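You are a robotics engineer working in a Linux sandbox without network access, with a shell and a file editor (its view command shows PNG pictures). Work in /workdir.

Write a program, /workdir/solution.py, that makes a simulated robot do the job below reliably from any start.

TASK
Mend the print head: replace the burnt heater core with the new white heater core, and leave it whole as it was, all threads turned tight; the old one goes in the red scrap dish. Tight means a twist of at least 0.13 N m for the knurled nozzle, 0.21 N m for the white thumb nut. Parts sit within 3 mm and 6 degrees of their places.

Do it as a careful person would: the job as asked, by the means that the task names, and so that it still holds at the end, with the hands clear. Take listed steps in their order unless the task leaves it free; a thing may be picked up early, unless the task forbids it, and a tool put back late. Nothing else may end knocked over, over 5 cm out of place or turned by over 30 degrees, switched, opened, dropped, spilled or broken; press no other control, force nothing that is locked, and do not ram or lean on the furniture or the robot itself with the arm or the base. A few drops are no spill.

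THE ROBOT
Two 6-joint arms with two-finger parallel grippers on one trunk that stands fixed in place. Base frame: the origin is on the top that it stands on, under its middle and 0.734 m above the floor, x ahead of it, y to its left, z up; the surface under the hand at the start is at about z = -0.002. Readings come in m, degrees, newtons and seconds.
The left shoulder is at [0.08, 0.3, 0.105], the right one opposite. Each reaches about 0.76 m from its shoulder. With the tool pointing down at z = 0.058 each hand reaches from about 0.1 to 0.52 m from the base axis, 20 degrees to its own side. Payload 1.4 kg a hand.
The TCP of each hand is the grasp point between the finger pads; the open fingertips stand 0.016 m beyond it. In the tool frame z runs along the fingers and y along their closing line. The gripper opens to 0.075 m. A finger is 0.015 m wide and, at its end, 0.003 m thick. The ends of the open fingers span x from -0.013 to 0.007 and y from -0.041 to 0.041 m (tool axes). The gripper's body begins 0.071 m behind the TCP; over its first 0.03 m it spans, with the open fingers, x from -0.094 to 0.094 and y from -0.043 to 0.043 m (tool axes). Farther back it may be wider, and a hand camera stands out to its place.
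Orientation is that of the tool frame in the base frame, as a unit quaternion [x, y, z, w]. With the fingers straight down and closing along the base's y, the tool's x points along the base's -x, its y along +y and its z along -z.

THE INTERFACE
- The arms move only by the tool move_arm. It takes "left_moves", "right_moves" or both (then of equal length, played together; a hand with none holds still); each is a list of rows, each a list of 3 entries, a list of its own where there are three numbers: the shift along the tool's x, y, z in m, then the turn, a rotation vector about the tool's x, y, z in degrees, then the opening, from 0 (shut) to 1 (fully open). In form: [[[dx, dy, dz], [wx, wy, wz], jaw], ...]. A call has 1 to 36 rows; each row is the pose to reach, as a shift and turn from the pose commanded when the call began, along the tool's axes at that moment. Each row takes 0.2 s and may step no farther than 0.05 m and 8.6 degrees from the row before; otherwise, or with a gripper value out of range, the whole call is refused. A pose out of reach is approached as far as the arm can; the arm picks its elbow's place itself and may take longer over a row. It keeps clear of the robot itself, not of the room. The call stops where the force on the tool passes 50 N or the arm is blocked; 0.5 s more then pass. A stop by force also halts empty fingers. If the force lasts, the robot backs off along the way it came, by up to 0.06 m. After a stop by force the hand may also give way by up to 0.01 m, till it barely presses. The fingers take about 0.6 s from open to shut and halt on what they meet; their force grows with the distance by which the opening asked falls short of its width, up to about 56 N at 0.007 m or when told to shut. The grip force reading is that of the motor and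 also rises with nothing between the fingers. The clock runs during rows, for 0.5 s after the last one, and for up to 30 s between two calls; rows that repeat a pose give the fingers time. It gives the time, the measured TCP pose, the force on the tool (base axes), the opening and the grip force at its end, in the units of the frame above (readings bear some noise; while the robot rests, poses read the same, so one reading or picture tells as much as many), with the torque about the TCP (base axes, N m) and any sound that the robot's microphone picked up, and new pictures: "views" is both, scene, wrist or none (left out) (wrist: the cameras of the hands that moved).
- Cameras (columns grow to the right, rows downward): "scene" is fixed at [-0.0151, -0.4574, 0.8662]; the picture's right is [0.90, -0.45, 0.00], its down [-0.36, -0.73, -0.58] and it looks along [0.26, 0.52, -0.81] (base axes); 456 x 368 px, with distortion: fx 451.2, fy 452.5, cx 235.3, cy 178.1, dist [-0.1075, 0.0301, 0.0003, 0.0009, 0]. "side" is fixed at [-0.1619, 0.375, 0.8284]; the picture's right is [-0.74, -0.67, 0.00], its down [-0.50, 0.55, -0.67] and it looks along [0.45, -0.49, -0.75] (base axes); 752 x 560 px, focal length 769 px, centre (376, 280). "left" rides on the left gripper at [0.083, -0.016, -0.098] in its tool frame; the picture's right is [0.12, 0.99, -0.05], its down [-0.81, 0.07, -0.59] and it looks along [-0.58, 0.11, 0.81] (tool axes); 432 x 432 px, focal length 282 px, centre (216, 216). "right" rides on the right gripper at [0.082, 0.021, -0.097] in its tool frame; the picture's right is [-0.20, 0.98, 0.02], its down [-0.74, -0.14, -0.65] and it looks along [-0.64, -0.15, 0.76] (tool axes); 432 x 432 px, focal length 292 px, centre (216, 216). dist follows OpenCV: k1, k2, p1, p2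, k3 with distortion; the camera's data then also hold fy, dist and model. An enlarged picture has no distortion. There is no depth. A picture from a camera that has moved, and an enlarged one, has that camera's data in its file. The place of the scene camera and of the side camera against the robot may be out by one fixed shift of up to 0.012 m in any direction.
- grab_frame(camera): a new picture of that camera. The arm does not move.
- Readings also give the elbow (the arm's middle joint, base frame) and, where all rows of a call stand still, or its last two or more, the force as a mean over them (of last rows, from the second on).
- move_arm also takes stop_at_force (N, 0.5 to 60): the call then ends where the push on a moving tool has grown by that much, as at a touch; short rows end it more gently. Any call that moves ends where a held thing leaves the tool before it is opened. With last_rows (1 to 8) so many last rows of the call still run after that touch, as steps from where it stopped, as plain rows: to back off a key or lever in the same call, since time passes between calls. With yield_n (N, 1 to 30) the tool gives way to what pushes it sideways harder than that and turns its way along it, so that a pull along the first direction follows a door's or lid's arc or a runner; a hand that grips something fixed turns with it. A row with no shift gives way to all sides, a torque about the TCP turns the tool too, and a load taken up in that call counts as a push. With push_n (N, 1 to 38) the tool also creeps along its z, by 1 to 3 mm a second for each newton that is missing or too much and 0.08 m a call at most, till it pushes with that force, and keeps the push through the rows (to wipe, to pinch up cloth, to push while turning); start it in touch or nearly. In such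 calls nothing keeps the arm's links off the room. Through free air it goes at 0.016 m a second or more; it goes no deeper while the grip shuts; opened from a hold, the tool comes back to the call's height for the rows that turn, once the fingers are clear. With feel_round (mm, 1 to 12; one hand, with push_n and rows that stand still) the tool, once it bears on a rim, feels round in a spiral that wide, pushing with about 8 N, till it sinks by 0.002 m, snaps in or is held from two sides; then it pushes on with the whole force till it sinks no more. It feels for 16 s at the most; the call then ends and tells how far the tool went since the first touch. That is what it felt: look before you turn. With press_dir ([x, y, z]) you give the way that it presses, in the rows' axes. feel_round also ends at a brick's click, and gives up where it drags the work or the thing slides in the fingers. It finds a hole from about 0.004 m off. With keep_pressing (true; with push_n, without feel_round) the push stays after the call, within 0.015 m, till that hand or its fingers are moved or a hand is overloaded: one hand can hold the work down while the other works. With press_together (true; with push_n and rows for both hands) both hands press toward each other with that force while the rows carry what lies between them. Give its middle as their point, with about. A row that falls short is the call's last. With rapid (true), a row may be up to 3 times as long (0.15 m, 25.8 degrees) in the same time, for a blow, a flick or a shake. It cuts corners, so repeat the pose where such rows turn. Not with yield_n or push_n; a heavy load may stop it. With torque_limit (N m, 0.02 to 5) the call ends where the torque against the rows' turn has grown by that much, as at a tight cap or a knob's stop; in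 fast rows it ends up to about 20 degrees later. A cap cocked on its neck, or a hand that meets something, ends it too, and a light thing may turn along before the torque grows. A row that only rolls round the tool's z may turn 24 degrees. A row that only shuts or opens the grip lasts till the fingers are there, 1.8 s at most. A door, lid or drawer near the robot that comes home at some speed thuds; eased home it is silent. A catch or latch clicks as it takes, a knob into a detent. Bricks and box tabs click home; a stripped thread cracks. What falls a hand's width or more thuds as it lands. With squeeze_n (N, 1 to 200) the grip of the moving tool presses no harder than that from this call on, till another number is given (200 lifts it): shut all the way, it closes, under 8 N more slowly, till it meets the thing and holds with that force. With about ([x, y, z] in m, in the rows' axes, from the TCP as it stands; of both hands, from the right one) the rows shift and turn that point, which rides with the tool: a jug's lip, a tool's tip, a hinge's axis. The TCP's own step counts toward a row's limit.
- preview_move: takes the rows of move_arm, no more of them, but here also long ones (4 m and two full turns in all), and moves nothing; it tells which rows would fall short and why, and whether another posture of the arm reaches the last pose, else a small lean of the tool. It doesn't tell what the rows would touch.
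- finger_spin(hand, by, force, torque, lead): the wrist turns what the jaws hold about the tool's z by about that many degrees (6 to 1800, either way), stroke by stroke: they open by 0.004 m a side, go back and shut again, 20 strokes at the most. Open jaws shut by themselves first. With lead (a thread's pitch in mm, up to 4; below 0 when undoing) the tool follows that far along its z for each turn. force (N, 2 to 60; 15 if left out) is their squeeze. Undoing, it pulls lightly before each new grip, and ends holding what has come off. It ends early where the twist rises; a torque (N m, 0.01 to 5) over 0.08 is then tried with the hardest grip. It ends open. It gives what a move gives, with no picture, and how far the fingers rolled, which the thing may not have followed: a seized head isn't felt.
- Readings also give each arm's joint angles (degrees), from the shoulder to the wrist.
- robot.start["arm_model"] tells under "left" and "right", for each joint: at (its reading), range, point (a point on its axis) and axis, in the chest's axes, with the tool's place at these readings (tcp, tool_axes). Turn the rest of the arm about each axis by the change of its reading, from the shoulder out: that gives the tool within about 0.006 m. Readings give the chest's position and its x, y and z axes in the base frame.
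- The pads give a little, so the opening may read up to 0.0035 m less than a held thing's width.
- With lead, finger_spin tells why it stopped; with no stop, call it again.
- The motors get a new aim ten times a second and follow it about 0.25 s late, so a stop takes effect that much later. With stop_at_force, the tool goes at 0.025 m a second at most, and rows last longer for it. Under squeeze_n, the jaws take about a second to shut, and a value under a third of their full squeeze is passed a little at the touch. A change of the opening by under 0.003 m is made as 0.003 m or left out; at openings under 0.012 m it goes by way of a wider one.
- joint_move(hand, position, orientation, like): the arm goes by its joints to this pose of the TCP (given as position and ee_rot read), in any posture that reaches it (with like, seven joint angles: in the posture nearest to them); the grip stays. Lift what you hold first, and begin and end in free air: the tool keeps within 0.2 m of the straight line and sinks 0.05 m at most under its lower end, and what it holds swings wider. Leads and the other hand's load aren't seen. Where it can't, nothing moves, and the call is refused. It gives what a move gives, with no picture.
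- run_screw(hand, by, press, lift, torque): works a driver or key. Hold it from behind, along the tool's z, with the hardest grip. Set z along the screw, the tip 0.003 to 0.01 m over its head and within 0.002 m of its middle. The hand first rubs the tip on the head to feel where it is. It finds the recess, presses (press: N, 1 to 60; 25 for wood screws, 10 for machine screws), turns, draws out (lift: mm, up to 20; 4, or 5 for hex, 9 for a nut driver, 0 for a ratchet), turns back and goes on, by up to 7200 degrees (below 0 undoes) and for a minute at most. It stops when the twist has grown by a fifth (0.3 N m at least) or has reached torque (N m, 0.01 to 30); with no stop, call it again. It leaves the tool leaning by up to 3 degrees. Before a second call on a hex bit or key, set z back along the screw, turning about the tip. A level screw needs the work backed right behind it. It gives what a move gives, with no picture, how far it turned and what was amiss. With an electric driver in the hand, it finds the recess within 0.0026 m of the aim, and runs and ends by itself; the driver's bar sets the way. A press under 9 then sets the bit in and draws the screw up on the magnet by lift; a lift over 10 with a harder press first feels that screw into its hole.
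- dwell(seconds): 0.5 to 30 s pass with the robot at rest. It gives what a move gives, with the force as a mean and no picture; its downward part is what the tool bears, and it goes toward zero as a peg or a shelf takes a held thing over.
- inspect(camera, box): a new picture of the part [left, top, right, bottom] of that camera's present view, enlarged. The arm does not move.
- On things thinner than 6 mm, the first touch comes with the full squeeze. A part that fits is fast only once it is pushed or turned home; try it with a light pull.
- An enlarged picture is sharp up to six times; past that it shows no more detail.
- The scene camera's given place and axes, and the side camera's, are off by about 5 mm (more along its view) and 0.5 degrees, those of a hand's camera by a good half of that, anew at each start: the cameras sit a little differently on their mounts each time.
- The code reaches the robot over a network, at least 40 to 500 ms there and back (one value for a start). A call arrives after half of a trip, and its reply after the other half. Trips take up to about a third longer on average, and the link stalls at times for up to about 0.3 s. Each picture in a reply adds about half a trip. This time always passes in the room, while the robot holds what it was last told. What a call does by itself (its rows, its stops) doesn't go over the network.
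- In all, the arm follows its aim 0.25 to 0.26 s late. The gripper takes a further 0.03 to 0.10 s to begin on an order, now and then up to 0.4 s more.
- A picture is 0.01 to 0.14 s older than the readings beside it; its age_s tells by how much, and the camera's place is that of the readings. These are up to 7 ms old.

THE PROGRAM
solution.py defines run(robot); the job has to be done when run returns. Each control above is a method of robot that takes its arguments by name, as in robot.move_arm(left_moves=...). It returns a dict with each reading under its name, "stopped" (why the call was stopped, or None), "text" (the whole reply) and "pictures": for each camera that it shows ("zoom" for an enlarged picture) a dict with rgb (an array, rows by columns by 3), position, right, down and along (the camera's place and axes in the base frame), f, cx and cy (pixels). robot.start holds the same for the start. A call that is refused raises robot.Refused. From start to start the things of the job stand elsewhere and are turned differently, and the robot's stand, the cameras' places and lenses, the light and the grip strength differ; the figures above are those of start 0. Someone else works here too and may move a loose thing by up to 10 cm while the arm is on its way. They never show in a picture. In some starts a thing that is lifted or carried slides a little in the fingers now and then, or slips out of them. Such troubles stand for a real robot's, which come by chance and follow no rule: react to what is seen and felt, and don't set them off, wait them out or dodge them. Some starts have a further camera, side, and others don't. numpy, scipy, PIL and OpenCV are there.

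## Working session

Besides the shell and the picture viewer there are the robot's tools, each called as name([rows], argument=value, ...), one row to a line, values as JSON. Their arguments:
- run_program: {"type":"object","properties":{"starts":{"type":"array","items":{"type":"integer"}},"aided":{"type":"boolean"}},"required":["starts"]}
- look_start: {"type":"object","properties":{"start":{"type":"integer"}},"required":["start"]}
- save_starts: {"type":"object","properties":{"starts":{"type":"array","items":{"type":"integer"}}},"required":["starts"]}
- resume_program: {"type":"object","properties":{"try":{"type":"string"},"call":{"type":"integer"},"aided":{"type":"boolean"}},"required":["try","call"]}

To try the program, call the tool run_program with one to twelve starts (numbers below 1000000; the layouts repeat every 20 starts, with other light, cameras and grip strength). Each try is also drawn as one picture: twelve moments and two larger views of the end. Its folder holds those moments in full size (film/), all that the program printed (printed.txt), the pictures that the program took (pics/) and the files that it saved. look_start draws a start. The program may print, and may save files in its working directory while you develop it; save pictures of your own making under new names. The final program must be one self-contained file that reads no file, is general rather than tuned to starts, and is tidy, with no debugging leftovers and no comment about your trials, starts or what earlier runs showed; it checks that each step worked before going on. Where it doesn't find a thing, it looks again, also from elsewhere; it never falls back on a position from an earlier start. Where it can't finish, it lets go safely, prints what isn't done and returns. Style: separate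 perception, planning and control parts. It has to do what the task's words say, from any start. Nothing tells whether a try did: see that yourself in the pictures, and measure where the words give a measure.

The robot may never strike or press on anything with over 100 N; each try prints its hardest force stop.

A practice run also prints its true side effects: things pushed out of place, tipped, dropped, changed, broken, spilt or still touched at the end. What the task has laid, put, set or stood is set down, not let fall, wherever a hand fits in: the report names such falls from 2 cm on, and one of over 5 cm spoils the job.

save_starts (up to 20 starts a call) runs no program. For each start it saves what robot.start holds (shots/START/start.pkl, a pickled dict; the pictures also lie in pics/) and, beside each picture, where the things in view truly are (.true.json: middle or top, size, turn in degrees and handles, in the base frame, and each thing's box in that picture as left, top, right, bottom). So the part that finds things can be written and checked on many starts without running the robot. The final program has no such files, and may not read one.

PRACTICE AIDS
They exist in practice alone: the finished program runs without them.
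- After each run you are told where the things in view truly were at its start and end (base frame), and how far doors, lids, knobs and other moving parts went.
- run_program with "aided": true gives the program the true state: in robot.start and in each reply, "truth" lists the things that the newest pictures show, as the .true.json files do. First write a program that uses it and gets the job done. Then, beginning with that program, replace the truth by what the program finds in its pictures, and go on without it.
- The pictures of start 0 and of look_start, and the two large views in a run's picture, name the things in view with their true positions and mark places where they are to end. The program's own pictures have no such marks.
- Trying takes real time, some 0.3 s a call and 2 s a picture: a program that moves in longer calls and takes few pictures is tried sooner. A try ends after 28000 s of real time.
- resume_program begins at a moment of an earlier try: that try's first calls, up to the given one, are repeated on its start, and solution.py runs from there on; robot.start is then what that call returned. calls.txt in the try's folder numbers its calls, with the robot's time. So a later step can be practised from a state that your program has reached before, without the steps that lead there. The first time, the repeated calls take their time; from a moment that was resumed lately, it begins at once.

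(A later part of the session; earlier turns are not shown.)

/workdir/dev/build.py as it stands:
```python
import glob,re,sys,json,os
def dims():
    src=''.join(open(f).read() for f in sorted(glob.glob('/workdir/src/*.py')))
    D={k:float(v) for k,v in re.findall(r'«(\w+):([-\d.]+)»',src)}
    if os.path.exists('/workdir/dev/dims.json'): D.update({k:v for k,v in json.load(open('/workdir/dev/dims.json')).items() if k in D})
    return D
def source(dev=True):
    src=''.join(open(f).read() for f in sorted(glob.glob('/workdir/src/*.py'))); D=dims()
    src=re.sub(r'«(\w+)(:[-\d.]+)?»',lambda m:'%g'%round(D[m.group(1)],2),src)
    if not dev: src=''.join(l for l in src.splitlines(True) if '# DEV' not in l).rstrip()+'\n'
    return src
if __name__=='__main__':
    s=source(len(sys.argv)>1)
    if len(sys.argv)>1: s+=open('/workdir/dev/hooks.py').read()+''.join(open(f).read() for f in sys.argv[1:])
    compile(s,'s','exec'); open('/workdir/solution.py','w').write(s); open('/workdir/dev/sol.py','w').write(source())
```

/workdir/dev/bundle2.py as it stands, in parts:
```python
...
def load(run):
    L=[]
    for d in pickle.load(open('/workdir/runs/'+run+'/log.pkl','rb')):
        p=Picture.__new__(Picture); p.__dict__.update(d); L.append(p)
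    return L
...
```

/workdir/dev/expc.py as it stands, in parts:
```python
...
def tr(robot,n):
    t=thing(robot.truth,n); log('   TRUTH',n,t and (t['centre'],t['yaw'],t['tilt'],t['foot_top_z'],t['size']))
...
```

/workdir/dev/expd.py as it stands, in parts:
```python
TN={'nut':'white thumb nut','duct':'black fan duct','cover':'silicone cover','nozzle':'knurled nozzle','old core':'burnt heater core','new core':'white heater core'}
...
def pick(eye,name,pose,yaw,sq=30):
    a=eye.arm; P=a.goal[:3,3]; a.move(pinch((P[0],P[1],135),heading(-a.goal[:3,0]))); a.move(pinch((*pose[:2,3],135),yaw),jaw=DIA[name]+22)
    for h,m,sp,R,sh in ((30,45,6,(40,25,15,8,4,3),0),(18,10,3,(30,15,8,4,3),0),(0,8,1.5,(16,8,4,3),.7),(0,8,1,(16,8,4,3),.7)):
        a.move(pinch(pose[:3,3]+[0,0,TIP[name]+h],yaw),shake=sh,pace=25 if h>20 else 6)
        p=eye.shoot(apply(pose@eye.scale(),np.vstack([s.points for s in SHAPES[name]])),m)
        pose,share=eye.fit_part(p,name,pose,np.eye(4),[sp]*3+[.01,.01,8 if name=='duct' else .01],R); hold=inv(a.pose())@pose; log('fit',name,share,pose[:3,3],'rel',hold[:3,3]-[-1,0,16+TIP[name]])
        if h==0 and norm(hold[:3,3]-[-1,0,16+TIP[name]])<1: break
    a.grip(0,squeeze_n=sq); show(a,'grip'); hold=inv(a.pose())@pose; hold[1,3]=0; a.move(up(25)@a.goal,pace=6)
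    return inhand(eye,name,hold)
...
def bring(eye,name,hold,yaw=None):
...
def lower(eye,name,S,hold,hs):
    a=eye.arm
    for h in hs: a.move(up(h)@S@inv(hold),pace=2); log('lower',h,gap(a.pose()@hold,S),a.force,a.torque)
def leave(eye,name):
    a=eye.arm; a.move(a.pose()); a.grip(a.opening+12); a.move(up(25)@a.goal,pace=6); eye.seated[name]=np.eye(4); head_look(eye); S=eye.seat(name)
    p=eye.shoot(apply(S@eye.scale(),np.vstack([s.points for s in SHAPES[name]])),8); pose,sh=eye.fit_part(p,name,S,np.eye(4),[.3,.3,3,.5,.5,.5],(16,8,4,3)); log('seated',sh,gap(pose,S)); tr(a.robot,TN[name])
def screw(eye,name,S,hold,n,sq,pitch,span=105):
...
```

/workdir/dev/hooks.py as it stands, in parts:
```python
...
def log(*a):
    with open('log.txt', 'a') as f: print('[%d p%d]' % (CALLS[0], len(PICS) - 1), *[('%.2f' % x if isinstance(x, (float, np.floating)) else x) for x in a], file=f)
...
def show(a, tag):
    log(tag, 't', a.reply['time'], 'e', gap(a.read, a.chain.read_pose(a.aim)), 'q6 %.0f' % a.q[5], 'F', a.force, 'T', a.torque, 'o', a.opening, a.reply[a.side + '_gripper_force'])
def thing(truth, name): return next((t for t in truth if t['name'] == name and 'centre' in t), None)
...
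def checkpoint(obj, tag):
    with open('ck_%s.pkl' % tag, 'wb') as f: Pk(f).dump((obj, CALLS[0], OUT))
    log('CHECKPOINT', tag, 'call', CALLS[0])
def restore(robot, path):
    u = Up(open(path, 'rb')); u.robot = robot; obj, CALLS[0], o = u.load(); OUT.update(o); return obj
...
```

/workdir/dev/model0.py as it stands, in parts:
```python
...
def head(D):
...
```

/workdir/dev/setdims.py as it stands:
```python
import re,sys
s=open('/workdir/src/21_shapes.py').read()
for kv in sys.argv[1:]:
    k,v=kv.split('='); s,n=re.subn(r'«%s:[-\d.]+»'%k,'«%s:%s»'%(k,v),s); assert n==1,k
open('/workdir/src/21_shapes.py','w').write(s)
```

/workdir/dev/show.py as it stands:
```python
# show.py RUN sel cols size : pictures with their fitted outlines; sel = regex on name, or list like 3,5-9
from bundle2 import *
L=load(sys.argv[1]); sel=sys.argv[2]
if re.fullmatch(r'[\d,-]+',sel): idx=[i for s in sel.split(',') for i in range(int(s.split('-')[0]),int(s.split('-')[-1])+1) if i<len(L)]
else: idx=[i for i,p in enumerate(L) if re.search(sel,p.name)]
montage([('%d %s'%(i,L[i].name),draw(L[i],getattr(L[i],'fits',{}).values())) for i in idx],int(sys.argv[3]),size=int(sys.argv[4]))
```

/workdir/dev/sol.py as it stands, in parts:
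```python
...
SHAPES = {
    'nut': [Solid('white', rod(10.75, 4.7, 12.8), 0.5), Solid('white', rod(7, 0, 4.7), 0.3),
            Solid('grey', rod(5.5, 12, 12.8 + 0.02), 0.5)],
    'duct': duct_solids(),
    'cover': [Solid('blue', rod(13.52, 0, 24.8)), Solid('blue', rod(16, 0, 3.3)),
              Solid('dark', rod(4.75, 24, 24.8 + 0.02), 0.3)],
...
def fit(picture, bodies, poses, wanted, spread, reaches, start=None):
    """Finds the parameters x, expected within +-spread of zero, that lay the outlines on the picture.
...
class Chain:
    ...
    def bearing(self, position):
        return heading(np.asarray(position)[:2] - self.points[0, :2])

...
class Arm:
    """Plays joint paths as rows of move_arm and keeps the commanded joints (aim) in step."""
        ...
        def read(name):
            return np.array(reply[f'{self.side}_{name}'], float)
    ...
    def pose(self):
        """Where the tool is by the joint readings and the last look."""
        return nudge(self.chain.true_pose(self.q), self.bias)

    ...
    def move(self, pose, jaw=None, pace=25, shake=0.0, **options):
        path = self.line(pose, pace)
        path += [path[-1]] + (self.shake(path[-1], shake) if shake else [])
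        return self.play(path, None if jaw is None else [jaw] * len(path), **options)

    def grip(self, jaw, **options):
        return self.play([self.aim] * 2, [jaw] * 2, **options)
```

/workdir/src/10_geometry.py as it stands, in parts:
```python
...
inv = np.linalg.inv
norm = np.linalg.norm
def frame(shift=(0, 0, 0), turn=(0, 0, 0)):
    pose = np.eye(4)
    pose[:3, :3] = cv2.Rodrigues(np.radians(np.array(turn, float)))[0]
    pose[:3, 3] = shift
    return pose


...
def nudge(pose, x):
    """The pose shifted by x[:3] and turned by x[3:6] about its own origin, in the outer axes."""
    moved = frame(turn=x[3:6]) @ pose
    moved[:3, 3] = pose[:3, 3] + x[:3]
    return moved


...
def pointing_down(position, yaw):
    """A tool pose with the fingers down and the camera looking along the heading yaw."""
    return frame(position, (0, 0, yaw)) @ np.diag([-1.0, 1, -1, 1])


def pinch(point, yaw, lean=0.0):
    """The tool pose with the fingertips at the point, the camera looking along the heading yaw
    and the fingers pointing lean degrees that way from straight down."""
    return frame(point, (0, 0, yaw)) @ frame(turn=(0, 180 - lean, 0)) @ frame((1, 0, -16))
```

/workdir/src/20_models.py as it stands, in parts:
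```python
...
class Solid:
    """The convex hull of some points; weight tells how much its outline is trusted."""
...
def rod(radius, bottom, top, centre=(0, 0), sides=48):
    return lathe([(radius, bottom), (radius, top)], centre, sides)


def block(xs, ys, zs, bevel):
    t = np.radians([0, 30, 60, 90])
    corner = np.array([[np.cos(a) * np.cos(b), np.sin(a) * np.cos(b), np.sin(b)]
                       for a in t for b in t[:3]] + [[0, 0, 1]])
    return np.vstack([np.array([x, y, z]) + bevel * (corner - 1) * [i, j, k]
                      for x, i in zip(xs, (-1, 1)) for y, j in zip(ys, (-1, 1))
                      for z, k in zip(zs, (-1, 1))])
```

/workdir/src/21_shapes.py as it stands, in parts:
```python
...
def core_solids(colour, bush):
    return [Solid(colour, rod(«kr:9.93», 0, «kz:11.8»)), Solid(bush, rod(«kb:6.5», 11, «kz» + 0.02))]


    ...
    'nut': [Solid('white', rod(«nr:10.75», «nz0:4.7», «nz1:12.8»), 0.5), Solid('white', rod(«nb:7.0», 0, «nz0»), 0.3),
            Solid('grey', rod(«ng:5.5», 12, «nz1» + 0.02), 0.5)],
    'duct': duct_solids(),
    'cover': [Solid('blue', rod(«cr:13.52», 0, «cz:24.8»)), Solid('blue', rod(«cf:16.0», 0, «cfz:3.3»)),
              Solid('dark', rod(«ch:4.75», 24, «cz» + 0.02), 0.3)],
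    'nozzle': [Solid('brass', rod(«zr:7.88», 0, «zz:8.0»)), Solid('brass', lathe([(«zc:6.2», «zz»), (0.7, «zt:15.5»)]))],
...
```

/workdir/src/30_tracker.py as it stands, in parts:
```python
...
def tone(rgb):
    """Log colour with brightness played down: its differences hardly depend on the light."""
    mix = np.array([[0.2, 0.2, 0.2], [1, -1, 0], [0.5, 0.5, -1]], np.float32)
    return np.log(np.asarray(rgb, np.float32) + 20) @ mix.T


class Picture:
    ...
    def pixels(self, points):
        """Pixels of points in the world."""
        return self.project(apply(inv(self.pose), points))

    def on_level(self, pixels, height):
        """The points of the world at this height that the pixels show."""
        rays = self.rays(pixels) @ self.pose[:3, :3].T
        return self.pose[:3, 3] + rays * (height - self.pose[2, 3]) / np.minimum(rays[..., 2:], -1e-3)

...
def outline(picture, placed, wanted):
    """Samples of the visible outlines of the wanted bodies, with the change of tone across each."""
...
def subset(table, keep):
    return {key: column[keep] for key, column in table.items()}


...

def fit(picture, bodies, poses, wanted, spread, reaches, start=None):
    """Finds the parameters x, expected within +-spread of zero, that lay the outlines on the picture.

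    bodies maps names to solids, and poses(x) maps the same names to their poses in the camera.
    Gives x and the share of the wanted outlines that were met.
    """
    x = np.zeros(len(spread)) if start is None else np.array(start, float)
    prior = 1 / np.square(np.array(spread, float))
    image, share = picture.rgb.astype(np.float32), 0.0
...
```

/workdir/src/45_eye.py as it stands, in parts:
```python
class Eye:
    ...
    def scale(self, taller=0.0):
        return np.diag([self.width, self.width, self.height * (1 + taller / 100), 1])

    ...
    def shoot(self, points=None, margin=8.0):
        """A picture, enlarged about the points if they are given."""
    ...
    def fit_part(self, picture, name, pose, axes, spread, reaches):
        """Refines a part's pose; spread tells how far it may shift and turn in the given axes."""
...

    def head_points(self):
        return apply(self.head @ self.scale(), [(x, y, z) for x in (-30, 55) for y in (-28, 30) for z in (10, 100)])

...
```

View /workdir/pics/a.png

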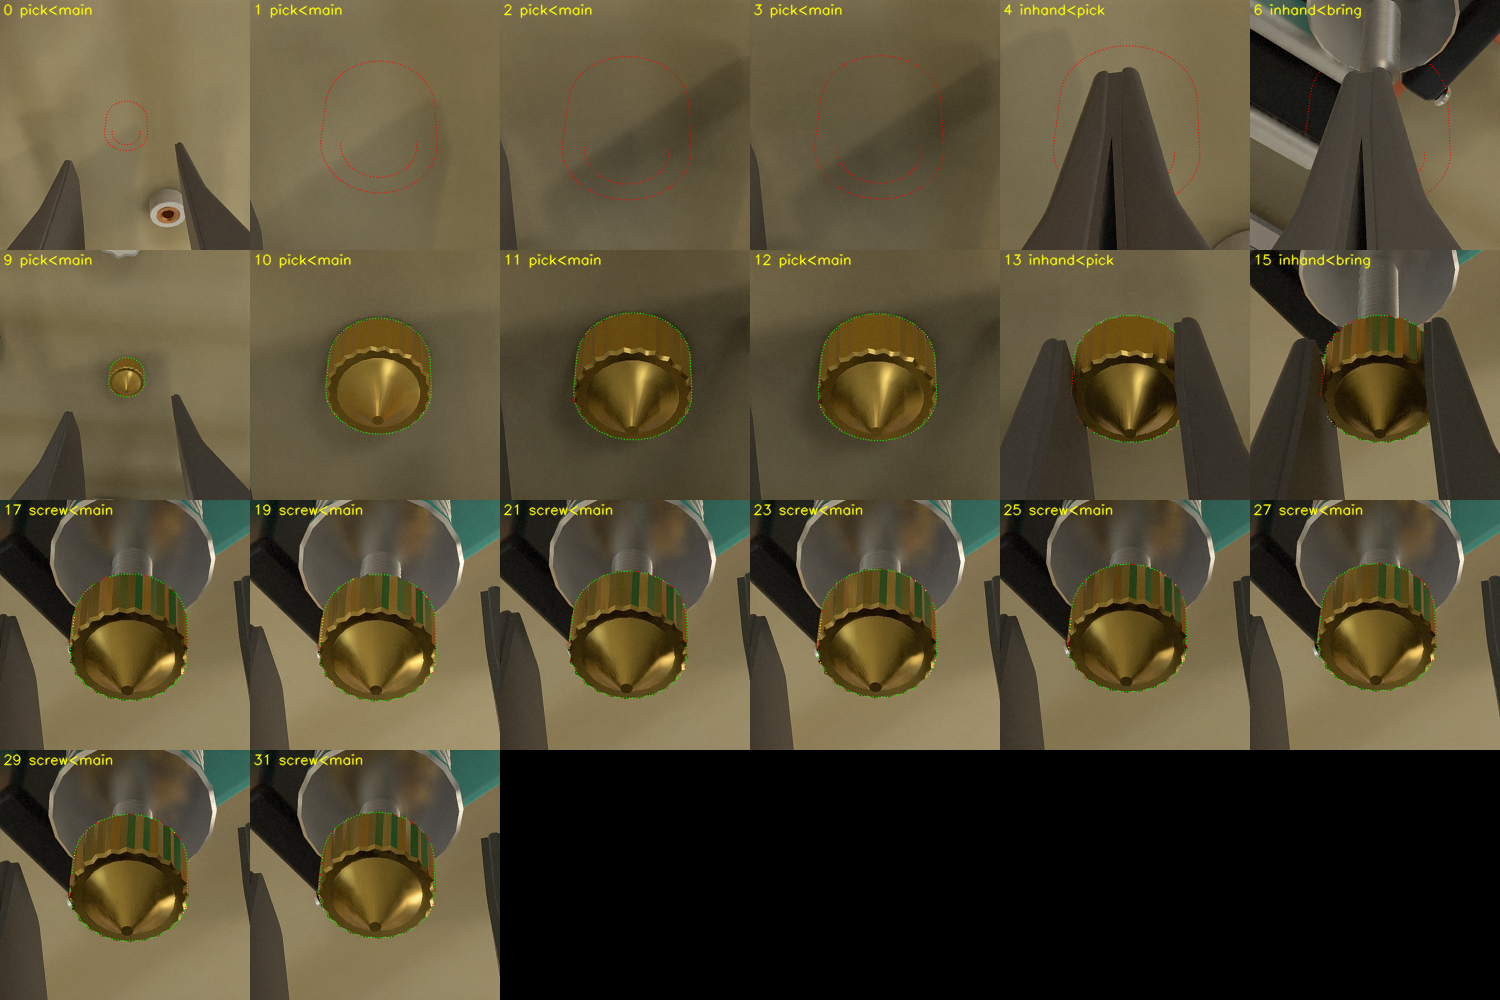

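```bash
cd /workdir
python3 - <<'EOF'
s=open('/workdir/src/21_shapes.py').read()
s=s.replace("Solid(bush, rod(«kb:6.5», 11, «kz» + 0.02))","Solid(bush, disc(«kb:6.5», «kz»))")
s=s.replace("rod(«ng:5.5», 12, «nz1» + 0.02)","disc(«ng:5.5», «nz1»)").replace("rod(«ch:4.75», 24, «cz» + 0.02)","disc(«ch:4.75», «cz»)")
open('/workdir/src/21_shapes.py','w').write(s)
s=open('/workdir/src/20_models.py').read()
s=s.replace("def block(","""def disc(radius, height):
    return rod(radius, height - 0.02, height + 0.02)


def block(""")
open('/workdir/src/20_models.py','w').write(s)
import pickle,numpy as np
np.set_printoptions(precision=2,suppress=True,linewidth=200)
for m in pickle.load(open('/workdir/runs/014_start0/moves.pkl','rb')):
    T,P,A=m['links']; tau=np.cross(A,(T[:3,3]-P)/1e3)@m['F']+A@m['T']
    if m['call'] in range(331,338) or m['call'] in (390,395,400): print(m['call'],m['q']-m['aim'],tau)
EOF
cat > dev/exp3.py <<'EOF'
def main(robot):
    eye=restore(robot,'/workdir/runs/013_start0/ck_nocore.pkl'); a=eye.arm; az=a.chain.bearing(eye.head[:3,3])
    a.move(pinch((215,86,135),100)); a.move(pinch((215,86,40),100)); eye.shoot(); t=thing(robot.truth,TN['new core']); log(t)
    hold=pick(eye,'new core',frame((t['centre'][0]*1e3-2,t['centre'][1]*1e3-2,-4)),100)
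    S,hold=bring(eye,'new core',hold,az); checkpoint((eye,S,hold),'core'); lower(eye,'new core',S,hold,(18,15,12,8,0,-5)); leave(eye,'new core')
    hold=pick(eye,'nozzle',frame((311,-220,-6)),20,20)
    S,hold=bring(eye,'nozzle',hold,az+105); checkpoint((eye,S,hold),'nozzle'); lower(eye,'nozzle',S,hold,(4,-2))
    G=screw(eye,'nozzle',S,hold,6,10,1.0); checkpoint((eye,S,G),'down')
    y=az+105
    for sq in (20,30,45,200):
        a.grip(0,squeeze_n=sq)
        for d in (1,1,1,1,2,2,2,5,10):
            y-=d; a.move(pointing_down(G,y)); show(a,'sq%d %d'%(sq,d))
        eye.shoot(G-[0,0,12],20); tr(robot,TN['nozzle'])
EOF
python3 dev/build.py dev/expc.py dev/expd.py dev/exp3.py
```

```text
331 [ 0.01  0.04 -0.4   0.37  0.05 -0.07] [ 0.14 -0.21 -0.47 -0.36 -0.09  0.02]
332 [ 0.01 -0.   -0.17  0.19  0.05 -0.07] [ 0.01 -0.42 -1.16 -0.89  0.04 -0.01]
333 [ 0.01  0.08 -0.81  0.75  0.05 -0.06] [ 0.1  -1.74 -1.8  -0.61 -0.1   0.05]
334 [ 0.01 -0.33 -1.12  1.06 -0.   -0.07] [ 0.17 -2.2  -2.36 -0.88 -0.08  0.03]
335 [ 0.03 -1.18 -1.68  1.71 -0.01 -0.05] [ 0.07 -2.89 -2.54 -0.5  -0.    0.02]
336 [-0.02 -1.68 -2.07  2.18 -0.07 -0.11] [ 0.11 -3.4  -2.91 -0.49 -0.01  0.  ]
337 [ 0.08 -0.21  0.06  0.19  0.12  0.17] [-0.16 -0.   -0.04 -0.02  0.09 -0.03]
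390 [-0.09  0.23 -0.15  0.19  0.27 -0.19] [ 0.32 -0.02  0.08  0.05 -0.07 -0.06]
395 [ 0.39  0.   -0.35  0.2   0.18 -0.49] [-0.03 -0.19 -1.7  -1.44 -0.02  0.08]
400 [ 0.29  0.25 -0.61  0.36  0.18 -0.64] [-0.26 -0.98 -2.07 -1.29 -0.02  0.09]
```

resume_program(try="013_start0", call=312, aided=true)

```text
start 0: the program ran to its end; ended at 870 s after 137 calls; force stops 0; side effects: none; picture: runs/015_start0/film.png
truly, at the start (base frame, m): white heater core middle [0.224, 0.083, 0.004], turned 162.0 degrees; black fan duct middle [0.293, -0.03, 0.085], turned -84.0 degrees; knurled nozzle middle [0.291, -0.017, 0.095], turned -168.0 degrees; silicone cover middle [0.291, -0.017, 0.088], turned -84.0 degrees; white thumb nut middle [0.295, -0.058, 0.097], turned 180.0 degrees; red scrap dish top [0.216, -0.106, 0.002], turned 23.0 degrees; fan bracket middle [0.341, 0.295, 0.007], turned -15.0 degrees; yellow thumb nut middle [0.251, 0.264, 0.004], turned -116.0 degrees; yellow thumb nut middle [0.25, 0.361, 0.004], turned -100.0 degrees; control board leaflet middle [0.554, 0.507, 0.141], turned -84.0 degrees; blue heat sink middle [0.203, 0.44, 0.011], turned -63.0 degrees; red scrap dish middle [0.216, -0.106, 0.01], turned 23.0 degrees; print head leaflet middle [0.513, 0.003, 0.141], turned -87.0 degrees; heat sink strip middle [0.166, 0.507, 0.001], turned -63.0 degrees; stepper driver middle [0.365, 0.614, 0.003], turned -84.0 degrees; stepper driver middle [0.311, 0.616, 0.003], turned -119.0 degrees
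truly, at the end (base frame, m): white heater core middle [0.201, 0.134, 0.004], turned 162.0 degrees; black fan duct middle [0.305, -0.302, 0.003], turned -178.0 degrees; knurled nozzle middle [0.327, -0.221, 0.006], turned 18.0 degrees; silicone cover middle [0.271, -0.374, 0.011], turned -152.0 degrees; white thumb nut middle [0.265, -0.232, 0.004], turned 122.0 degrees; burnt heater core middle [0.219, -0.109, 0.008], turned -81.0 degrees; red scrap dish top [0.216, -0.106, 0.002], turned 23.0 degrees; fan bracket middle [0.341, 0.295, 0.007], turned -15.0 degrees; yellow thumb nut middle [0.251, 0.264, 0.004], turned -116.0 degrees; yellow thumb nut middle [0.25, 0.361, 0.004], turned -100.0 degrees; control board leaflet middle [0.554, 0.507, 0.141], turned -84.0 degrees; blue heat sink middle [0.203, 0.44, 0.011], turned -63.0 degrees; red scrap dish middle [0.216, -0.106, 0.01], turned 23.0 degrees; print head leaflet middle [0.513, 0.003, 0.141], turned -87.0 degrees; blue heat sink middle [0.18, 0.485, 0.011], turned -63.0 degrees; heat sink strip middle [0.166, 0.507, 0.001], turned -63.0 degrees
```

```bash
cd /workdir && cat runs/015_start0/log.txt | grep -v -E 'look|back' | cut -c1-190 | head -40; python3 dev/show.py 015_start0 0-14 6 250
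```

```text
[315 p0] {'name': 'white heater core', 'centre': [0.201, 0.134, 0.004], 'size': [0.02, 0.02, 0.012], 'yaw': 162.0, 'tilt': 0, 'foot_top_z': [-0.002, 0.01]}
[318 p0] REPLY move_arm None ['right hand out of reach, approached as far as the arm can: row 1 (row 1: the arm would meet the other arm; short by 0.022 m and 3.0 degrees)']
[319 p1] fit new core 0.07 [200.77 129.9   -5.15] rel [ 29.03  16.15 133.34]
[321 p2] fit new core 0.04 [201.72 128.8   -5.58] rel [ 29.07  16.14 119.61]
[323 p3] fit new core 0.05 [201.86 128.58  -5.65] rel [ 27.41  16.98 102.5 ]
[325 p4] fit new core 0.04 [201.75 128.9   -5.46] rel [ 27.22  17.47 103.23]
[326 p4] grip t 643.90 e [  3.33   3.25 111.7   12.38  -3.94   0.62] q6 -28 F [-0.56 -2.1  -1.12] T [-0.04  0.02  0.01] o 0.00 0.10
[328 p5] inhand 0.00 [ 0.  0. -0. -0.  0. -0.]
[328 p5]    TRUTH white heater core ([0.201, 0.134, 0.004], 162.0, 0, [-0.002, 0.01], [0.02, 0.02, 0.012])
[333 p7] inhand 0.10 [-0.89 -0.13 -0.04 -0.01  0.41 -0.  ]
[333 p7]    TRUTH white heater core ([0.201, 0.134, 0.004], 162.0, 0, [-0.002, 0.01], [0.02, 0.02, 0.012])
[333 p7] hover err [ 6.76  1.49 83.66 16.26 -6.5   0.6 ]
[335 p8] hover err [ 6.03 -0.41 83.49 16.06 -6.69  0.63]
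[337 p9] hover err [ 4.33 -0.8  82.41 16.11 -6.43  0.78]
[339 p10] hover err [ 5.91  0.11 83.58 16.23 -6.81  0.8 ]
[339 p10] CHECKPOINT core call 339
[340 p10] lower 18 [  4.36  -0.66 101.31  15.49  -6.11   0.84] [-1.1 -1.3 -3.8] [-0.01  0.03  0.02]
[341 p10] lower 15 [ 4.05 -0.71 97.93 15.23 -5.84  0.77] [-0.7 -0.9 -1.6] [ 0.03 -0.01  0.01]
[342 p10] lower 12 [ 3.6  -1.99 94.84 14.67 -5.45  0.62] [0.5 0.1 0.1] [-0.01 -0.02 -0.01]
[343 p10] lower 8 [ 2.45 -3.08 90.72 14.06 -4.98  0.63] [-0.5 -0.6 -1.4] [ 0.06 -0.06  0.  ]
[344 p10] lower 0 [ 1.71 -3.46 81.72 12.82 -4.01  0.43] [-1.1 -4.2 -5.8] [-0.04  0.02  0.07]
[345 p10] lower -5 [ 0.46 -3.11 75.71 12.32 -3.5   0.34] [ 0.8 -0.2 -0.2] [-0.02 -0.01  0.02]
[350 p12] seated 0.00 [0. 0. 0. 0. 0. 0.]
[350 p12]    TRUTH white heater core ([0.201, 0.134, 0.004], 162.0, 0, [-0.002, 0.01], [0.02, 0.02, 0.012])
[354 p13] fit nozzle 1.00 [ 310.43 -219.73   -7.49] rel [ 24.47 -20.73  68.03]
[356 p14] fit nozzle 1.00 [ 309.81 -219.8    -6.85] rel [ 24.64 -20.75  53.39]
[358 p15] fit nozzle 1.00 [ 309.5  -220.61   -6.42] rel [ 22.48 -20.89  34.59]
[360 p16] fit nozzle 0.98 [ 309.55 -220.68   -6.32] rel [ 22.81 -19.85  35.2 ]
[361 p16] grip t 707.50 e [10.63 13.82 42.03 12.4  -3.92  0.71] q6 -7 F [0.92 0.31 0.06] T [0.02 0.   0.  ] o 0.00 10.80
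[363 p17] inhand 0.00 [-0.  0.  0. -0.  0. -0.]
[363 p17]    TRUTH knurled nozzle ([0.327, -0.221, 0.006], 18.0, 0, [-0.002, 0.014], [0.016, 0.016, 0.016])
[368 p19] inhand 0.00 [-0.  0.  0.  0. -0. -0.]
[368 p19]    TRUTH knurled nozzle ([0.327, -0.221, 0.006], 18.0, 0, [-0.002, 0.014], [0.016, 0.016, 0.016])
[368 p19] hover err [  6.76   2.44  84.49  21.53 -11.18   0.02]
[370 p20] hover err [  8.27   2.83  83.92  21.55 -11.13  -0.15]
[372 p21] hover err [  7.49   2.53  83.96  21.73 -10.94  -0.16]
[374 p22] hover err [  8.42   2.01  84.11  21.57 -11.16  -0.34]
[374 p22] CHECKPOINT nozzle call 374
[375 p22] lower 4 [  8.03   3.45  89.36  21.04 -10.35  -0.22] [-0.6 -0.3 -1.5] [ 0.07 -0.07  0.01]
[376 p22] lower -2 [ 7.47  2.72 82.11 20.09 -9.84 -0.13] [-1.2 -1.5 -1.5] [0.07 0.   0.01]
```

View /workdir/pics/a.png

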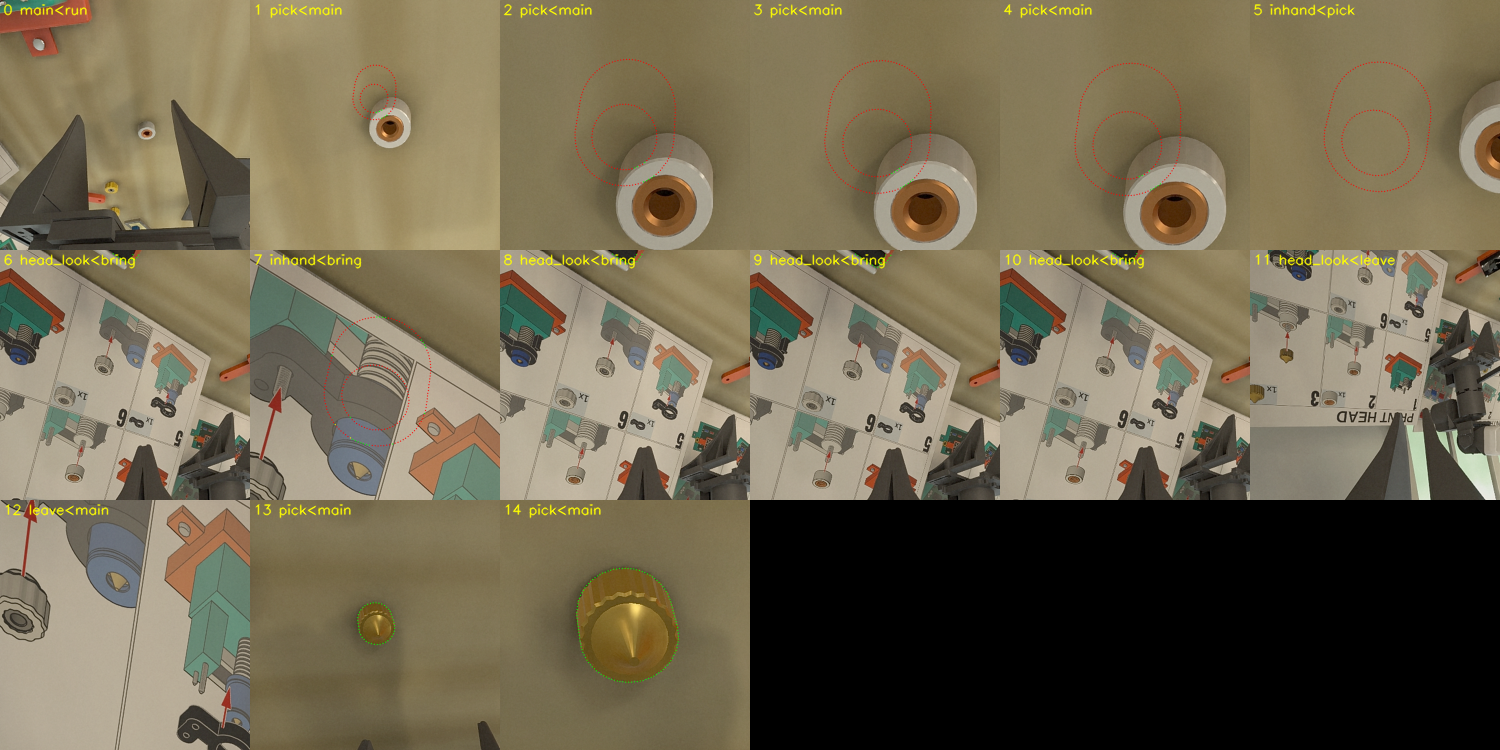

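```bash
cd /workdir
python3 - <<'EOF'
s=open('/workdir/dev/exp3.py').read()
s=s.replace("    a.move(pinch((215,86,135),100));","    b=Arm(robot,'left') if 'arm_model' in robot.start else None\n    if b is None:\n        robot.start['arm_model']=pickle.load(open('/workdir/shots/0/start.pkl','rb'))['arm_model']; b=Arm(robot,'left')\n    b.move(pinch((290,330,160),10))\n    a.move(pinch((215,86,135),100));")
s=s.replace("t['centre'][1]*1e3-2,-4)),100)","t['centre'][1]*1e3-8,-4)),100)")
open('/workdir/dev/exp3.py','w').write(s)
s=open('/workdir/dev/expd.py').read()
s=s.replace("        if h==0 and norm","        assert share>.4\n        if h==0 and norm")
open('/workdir/dev/expd.py','w').write(s)
EOF
python3 dev/build.py dev/expc.py dev/expd.py dev/exp3.py
```

```text
(no output)
```

resume_program(try="013_start0", call=312, aided=true)

```text
start 0: the program ran to its end; ended at 634 s after 8 calls; force stops 0; side effects: none; picture: runs/016_start0/film.png
truly, at the start (base frame, m): white heater core middle [0.224, 0.083, 0.004], turned 162.0 degrees; black fan duct middle [0.293, -0.03, 0.085], turned -84.0 degrees; knurled nozzle middle [0.291, -0.017, 0.095], turned -168.0 degrees; silicone cover middle [0.291, -0.017, 0.088], turned -84.0 degrees; white thumb nut middle [0.295, -0.058, 0.097], turned 180.0 degrees; red scrap dish top [0.216, -0.106, 0.002], turned 23.0 degrees; fan bracket middle [0.341, 0.295, 0.007], turned -15.0 degrees; yellow thumb nut middle [0.251, 0.264, 0.004], turned -116.0 degrees; yellow thumb nut middle [0.25, 0.361, 0.004], turned -100.0 degrees; control board leaflet middle [0.554, 0.507, 0.141], turned -84.0 degrees; blue heat sink middle [0.203, 0.44, 0.011], turned -63.0 degrees; red scrap dish middle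 [0.216, -0.106, 0.01], turned 23.0 degrees; print head leaflet middle [0.513, 0.003, 0.141], turned -87.0 degrees; heat sink strip middle [0.166, 0.507, 0.001], turned -63.0 degrees; stepper driver middle [0.365, 0.614, 0.003], turned -84.0 degrees; stepper driver middle [0.311, 0.616, 0.003], turned -119.0 degrees
truly, at the end (base frame, m): white heater core middle [0.201, 0.134, 0.004], turned 162.0 degrees; black fan duct middle [0.305, -0.302, 0.003], turned -178.0 degrees; knurled nozzle middle [0.327, -0.221, 0.006], turned 18.0 degrees; silicone cover middle [0.271, -0.374, 0.011], turned -152.0 degrees; white thumb nut middle [0.265, -0.232, 0.004], turned 122.0 degrees; burnt heater core middle [0.219, -0.109, 0.008], turned -81.0 degrees; red scrap dish top [0.216, -0.106, 0.002], turned 23.0 degrees; fan bracket middle [0.341, 0.295, 0.007], turned -15.0 degrees; blue heat sink middle [0.203, 0.44, 0.011], turned -63.0 degrees; red scrap dish middle [0.216, -0.106, 0.01], turned 23.0 degrees; blue heat sink middle [0.18, 0.485, 0.011], turned -63.0 degrees; heat sink strip middle [0.166, 0.507, 0.001], turned -63.0 degrees; blue heat sink middle [0.156, 0.531, 0.011], turned -63.0 degrees; print head leaflet middle [0.513, 0.003, 0.141], turned -87.0 degrees; control board leaflet middle [0.554, 0.507, 0.141], turned -84.0 degrees; stepper driver middle [0.278, 0.673, 0.003], turned -132.0 degrees
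Traceback (most recent call last):
  File "solution.py", line 674, in run
    try: main(robot)
         ~~~~^^^^^^^
  File "solution.py", line 784, in main
    hold=pick(eye,'new core',frame((t['centre'][0]*1e3-2,t['centre'][1]*1e3-8,-4)),100)
  File "solution.py", line 745, in pick
    assert share>.4
           ^^^^^^^^
AssertionError
```

```bash
cd /workdir && cat runs/016_start0/log.txt | head -4 | cut -c1-200; python3 dev/show.py 016_start0 0-1 2 500
```

```text
[316 p0] {'name': 'white heater core', 'centre': [0.201, 0.134, 0.004], 'size': [0.02, 0.02, 0.012], 'yaw': 162.0, 'tilt': 0, 'foot_top_z': [-0.002, 0.01]}
[320 p1] fit new core 0.08 [198.66 125.92  -3.63] rel [ 0.89  0.42 32.65]
[320 p1] Traceback (most recent call last):
  File "solution.py", line 674, in run
```

View /workdir/pics/a.png

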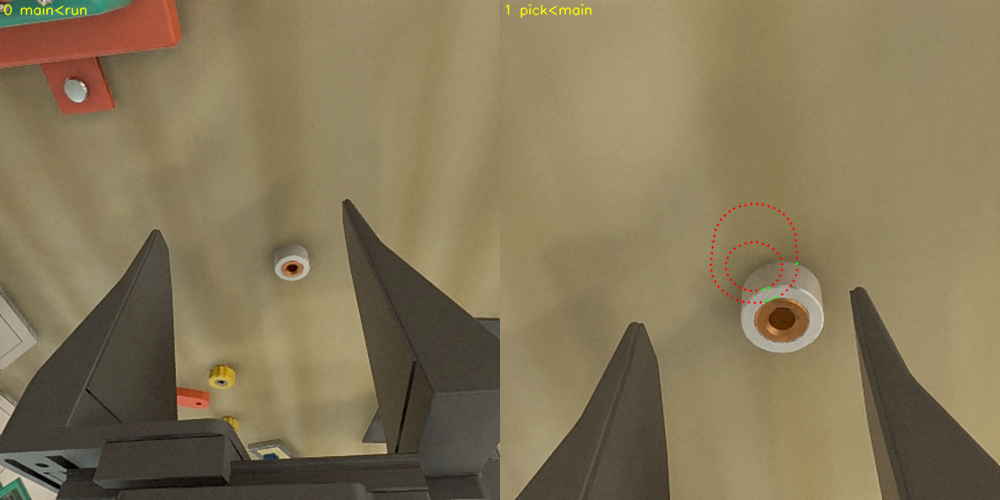

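```bash
cd /workdir && python3 - <<'EOF'
s=open('src/30_tracker.py').read()
s=s.replace('''def fit(picture, bodies''','''def slide(picture, edges, reach):
    """The shift, in pixels, at which the outline meets most changes of tone, and how well it does."""
    small = cv2.GaussianBlur(tone(cv2.pyrDown(picture.rgb)), (0, 0), 1.5)
    reach = int(min(reach, picture.size.min()) / 2)
    slopes = np.pad(np.dstack(np.gradient(small, axis=(1, 0))), [(reach, reach), (reach, reach), (0, 0)])
    edges = subset(edges, slice(None, None, 1 + len(edges['pixel']) // 150))
    score = 0
    for (u, v), normal, step in zip((edges['pixel'] / 2).round().astype(int), edges['normal'], edges['step']):
        expected = (-4.5 * np.outer(normal, step) / (step @ step)).astype(np.float32).ravel()
        score = score + np.clip(slopes[v:v + 2 * reach + 1, u:u + 2 * reach + 1] @ expected, 0, 0.5)
    best = np.unravel_index(score.argmax(), score.shape)
    return 2.0 * (np.array(best[::-1]) - reach), 2 * score.max() / len(edges['pixel'])


def fit(picture, bodies''')
open('src/30_tracker.py','w').write(s)
s=open('src/45_eye.py').read()
s=s.replace('''    def head_points(self):''','''    def spot_part(self, picture, name, pose, reach):
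        """The pose shifted along its level, by up to reach, to where the picture shows such a part."""
        local = inv(picture.pose) @ pose @ self.scale()
        edges = outline(picture, [(solid, local, name) for solid in SHAPES[name]], [name])
        if edges is None:
            return pose, 0.0
        shift, score = slide(picture, edges, reach * picture.f / local[2, 3])
        return nudge(pose, np.r_[picture.on_level(picture.pixels(pose[:3, 3]) + shift, pose[2, 3]) - pose[:3, 3], 0, 0, 0]), score

    def head_points(self):''')
open('src/45_eye.py','w').write(s)
s=open('dev/expd.py').read()
s=s.replace("        pose,share=eye.fit_part(p,name,pose,np.eye(4),[sp]","        if h>20: pose,sc=eye.spot_part(p,name,pose,40); log('spot',sc)\n        pose,share=eye.fit_part(p,name,pose,np.eye(4),[sp]").replace("(40,25,15,8,4,3)","(12,8,4,3)")
open('dev/expd.py','w').write(s)
import json,glob,numpy as np
res={}
for d in glob.glob('shots/*'):
    T={}
    for f in glob.glob(d+'/pics/*.true.json'):
        for t in json.load(open(f))['things']:
            if 'centre' in t: T[t['name'],tuple(t['centre'])]=t
    for (n,_),t in T.items():
        a=np.radians(t['yaw']); R=np.array([[np.cos(a),np.sin(a)],[-np.sin(a),np.cos(a)]])
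        dist=[np.linalg.norm(np.maximum(abs(R@(np.array([.08,s])-t['centre'][:2]))-np.array(t['size'][:2])/2,0)) for s in (.3,-.3)]
        res.setdefault(n,[]).append((min(dist),t['size'][2],d.split('/')[1]))
for n,v in res.items():
    if max(x[1] for x in v)>.035: print(n,len(v),'h',max(x[1] for x in v),[(round(x[0],2),x[2]) for x in sorted(v)[:4]])
EOF
python3 dev/build.py dev/expc.py dev/expd.py dev/exp3.py
```

```text
control board leaflet 19 h 0.286 [(np.float64(0.32), '6'), (np.float64(0.34), '23'), (np.float64(0.34), '3'), (np.float64(0.36), '11')]
print head leaflet 26 h 0.294 [(np.float64(0.08), '7'), (np.float64(0.09), '9'), (np.float64(0.11), '13'), (np.float64(0.16), '16')]
red honeycomb divider 7 h 0.344 [(np.float64(0.27), '11'), (np.float64(0.36), '14'), (np.float64(0.38), '53'), (np.float64(0.39), '4')]
alcohol spray bottle 5 h 0.234 [(np.float64(0.2), '8'), (np.float64(0.21), '5'), (np.float64(0.37), '9'), (np.float64(0.4), '10')]
silica bead jar 7 h 0.122 [(np.float64(0.18), '4'), (np.float64(0.28), '15'), (np.float64(0.34), '21'), (np.float64(0.41), '6')]
distilled water bottle 4 h 0.201 [(np.float64(0.16), '53'), (np.float64(0.57), '0'), (np.float64(0.57), '20'), (np.float64(0.63), '10')]
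orange honeycomb basket 1 h 0.13 [(np.float64(0.21), '1')]
```

resume_program(try="013_start0", call=312, aided=true)

```text
start 0: the program ran to its end; ended at 862 s after 134 calls; force stops 0; side effects: ph nozzle is still touched; picture: runs/017_start0/film.png
truly, at the start (base frame, m): white heater core middle [0.224, 0.083, 0.004], turned 162.0 degrees; black fan duct middle [0.293, -0.03, 0.085], turned -84.0 degrees; knurled nozzle middle [0.291, -0.017, 0.095], turned -168.0 degrees; silicone cover middle [0.291, -0.017, 0.088], turned -84.0 degrees; white thumb nut middle [0.295, -0.058, 0.097], turned 180.0 degrees; red scrap dish top [0.216, -0.106, 0.002], turned 23.0 degrees; fan bracket middle [0.341, 0.295, 0.007], turned -15.0 degrees; yellow thumb nut middle [0.251, 0.264, 0.004], turned -116.0 degrees; yellow thumb nut middle [0.25, 0.361, 0.004], turned -100.0 degrees; control board leaflet middle [0.554, 0.507, 0.141], turned -84.0 degrees; blue heat sink middle [0.203, 0.44, 0.011], turned -63.0 degrees; red scrap dish middle [0.216, -0.106, 0.01], turned 23.0 degrees; print head leaflet middle [0.513, 0.003, 0.141], turned -87.0 degrees; heat sink strip middle [0.166, 0.507, 0.001], turned -63.0 degrees; stepper driver middle [0.365, 0.614, 0.003], turned -84.0 degrees; stepper driver middle [0.311, 0.616, 0.003], turned -119.0 degrees
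truly, at the end (base frame, m): white heater core middle [0.291, -0.017, 0.081], turned 113.0 degrees; black fan duct middle [0.305, -0.302, 0.003], turned -178.0 degrees; knurled nozzle middle [0.291, -0.017, 0.095], turned -92.0 degrees; silicone cover middle [0.271, -0.374, 0.011], turned -152.0 degrees; white thumb nut middle [0.265, -0.232, 0.004], turned 122.0 degrees; burnt heater core middle [0.219, -0.109, 0.008], turned -81.0 degrees; red scrap dish top [0.216, -0.106, 0.002], turned 23.0 degrees; red scrap dish middle [0.216, -0.106, 0.01], turned 23.0 degrees; yellow thumb nut middle [0.25, 0.361, 0.004], turned -100.0 degrees; fan bracket middle [0.341, 0.295, 0.007], turned -15.0 degrees; yellow thumb nut middle [0.251, 0.264, 0.004], turned -116.0 degrees; print head leaflet middle [0.513, 0.003, 0.141], turned -87.0 degrees; blue heat sink middle [0.203, 0.44, 0.011], turned -63.0 degrees; blue heat sink middle [0.18, 0.485, 0.011], turned -63.0 degrees; heat sink strip middle [0.166, 0.507, 0.001], turned -63.0 degrees; blue heat sink middle [0.156, 0.531, 0.011], turned -63.0 degrees
```

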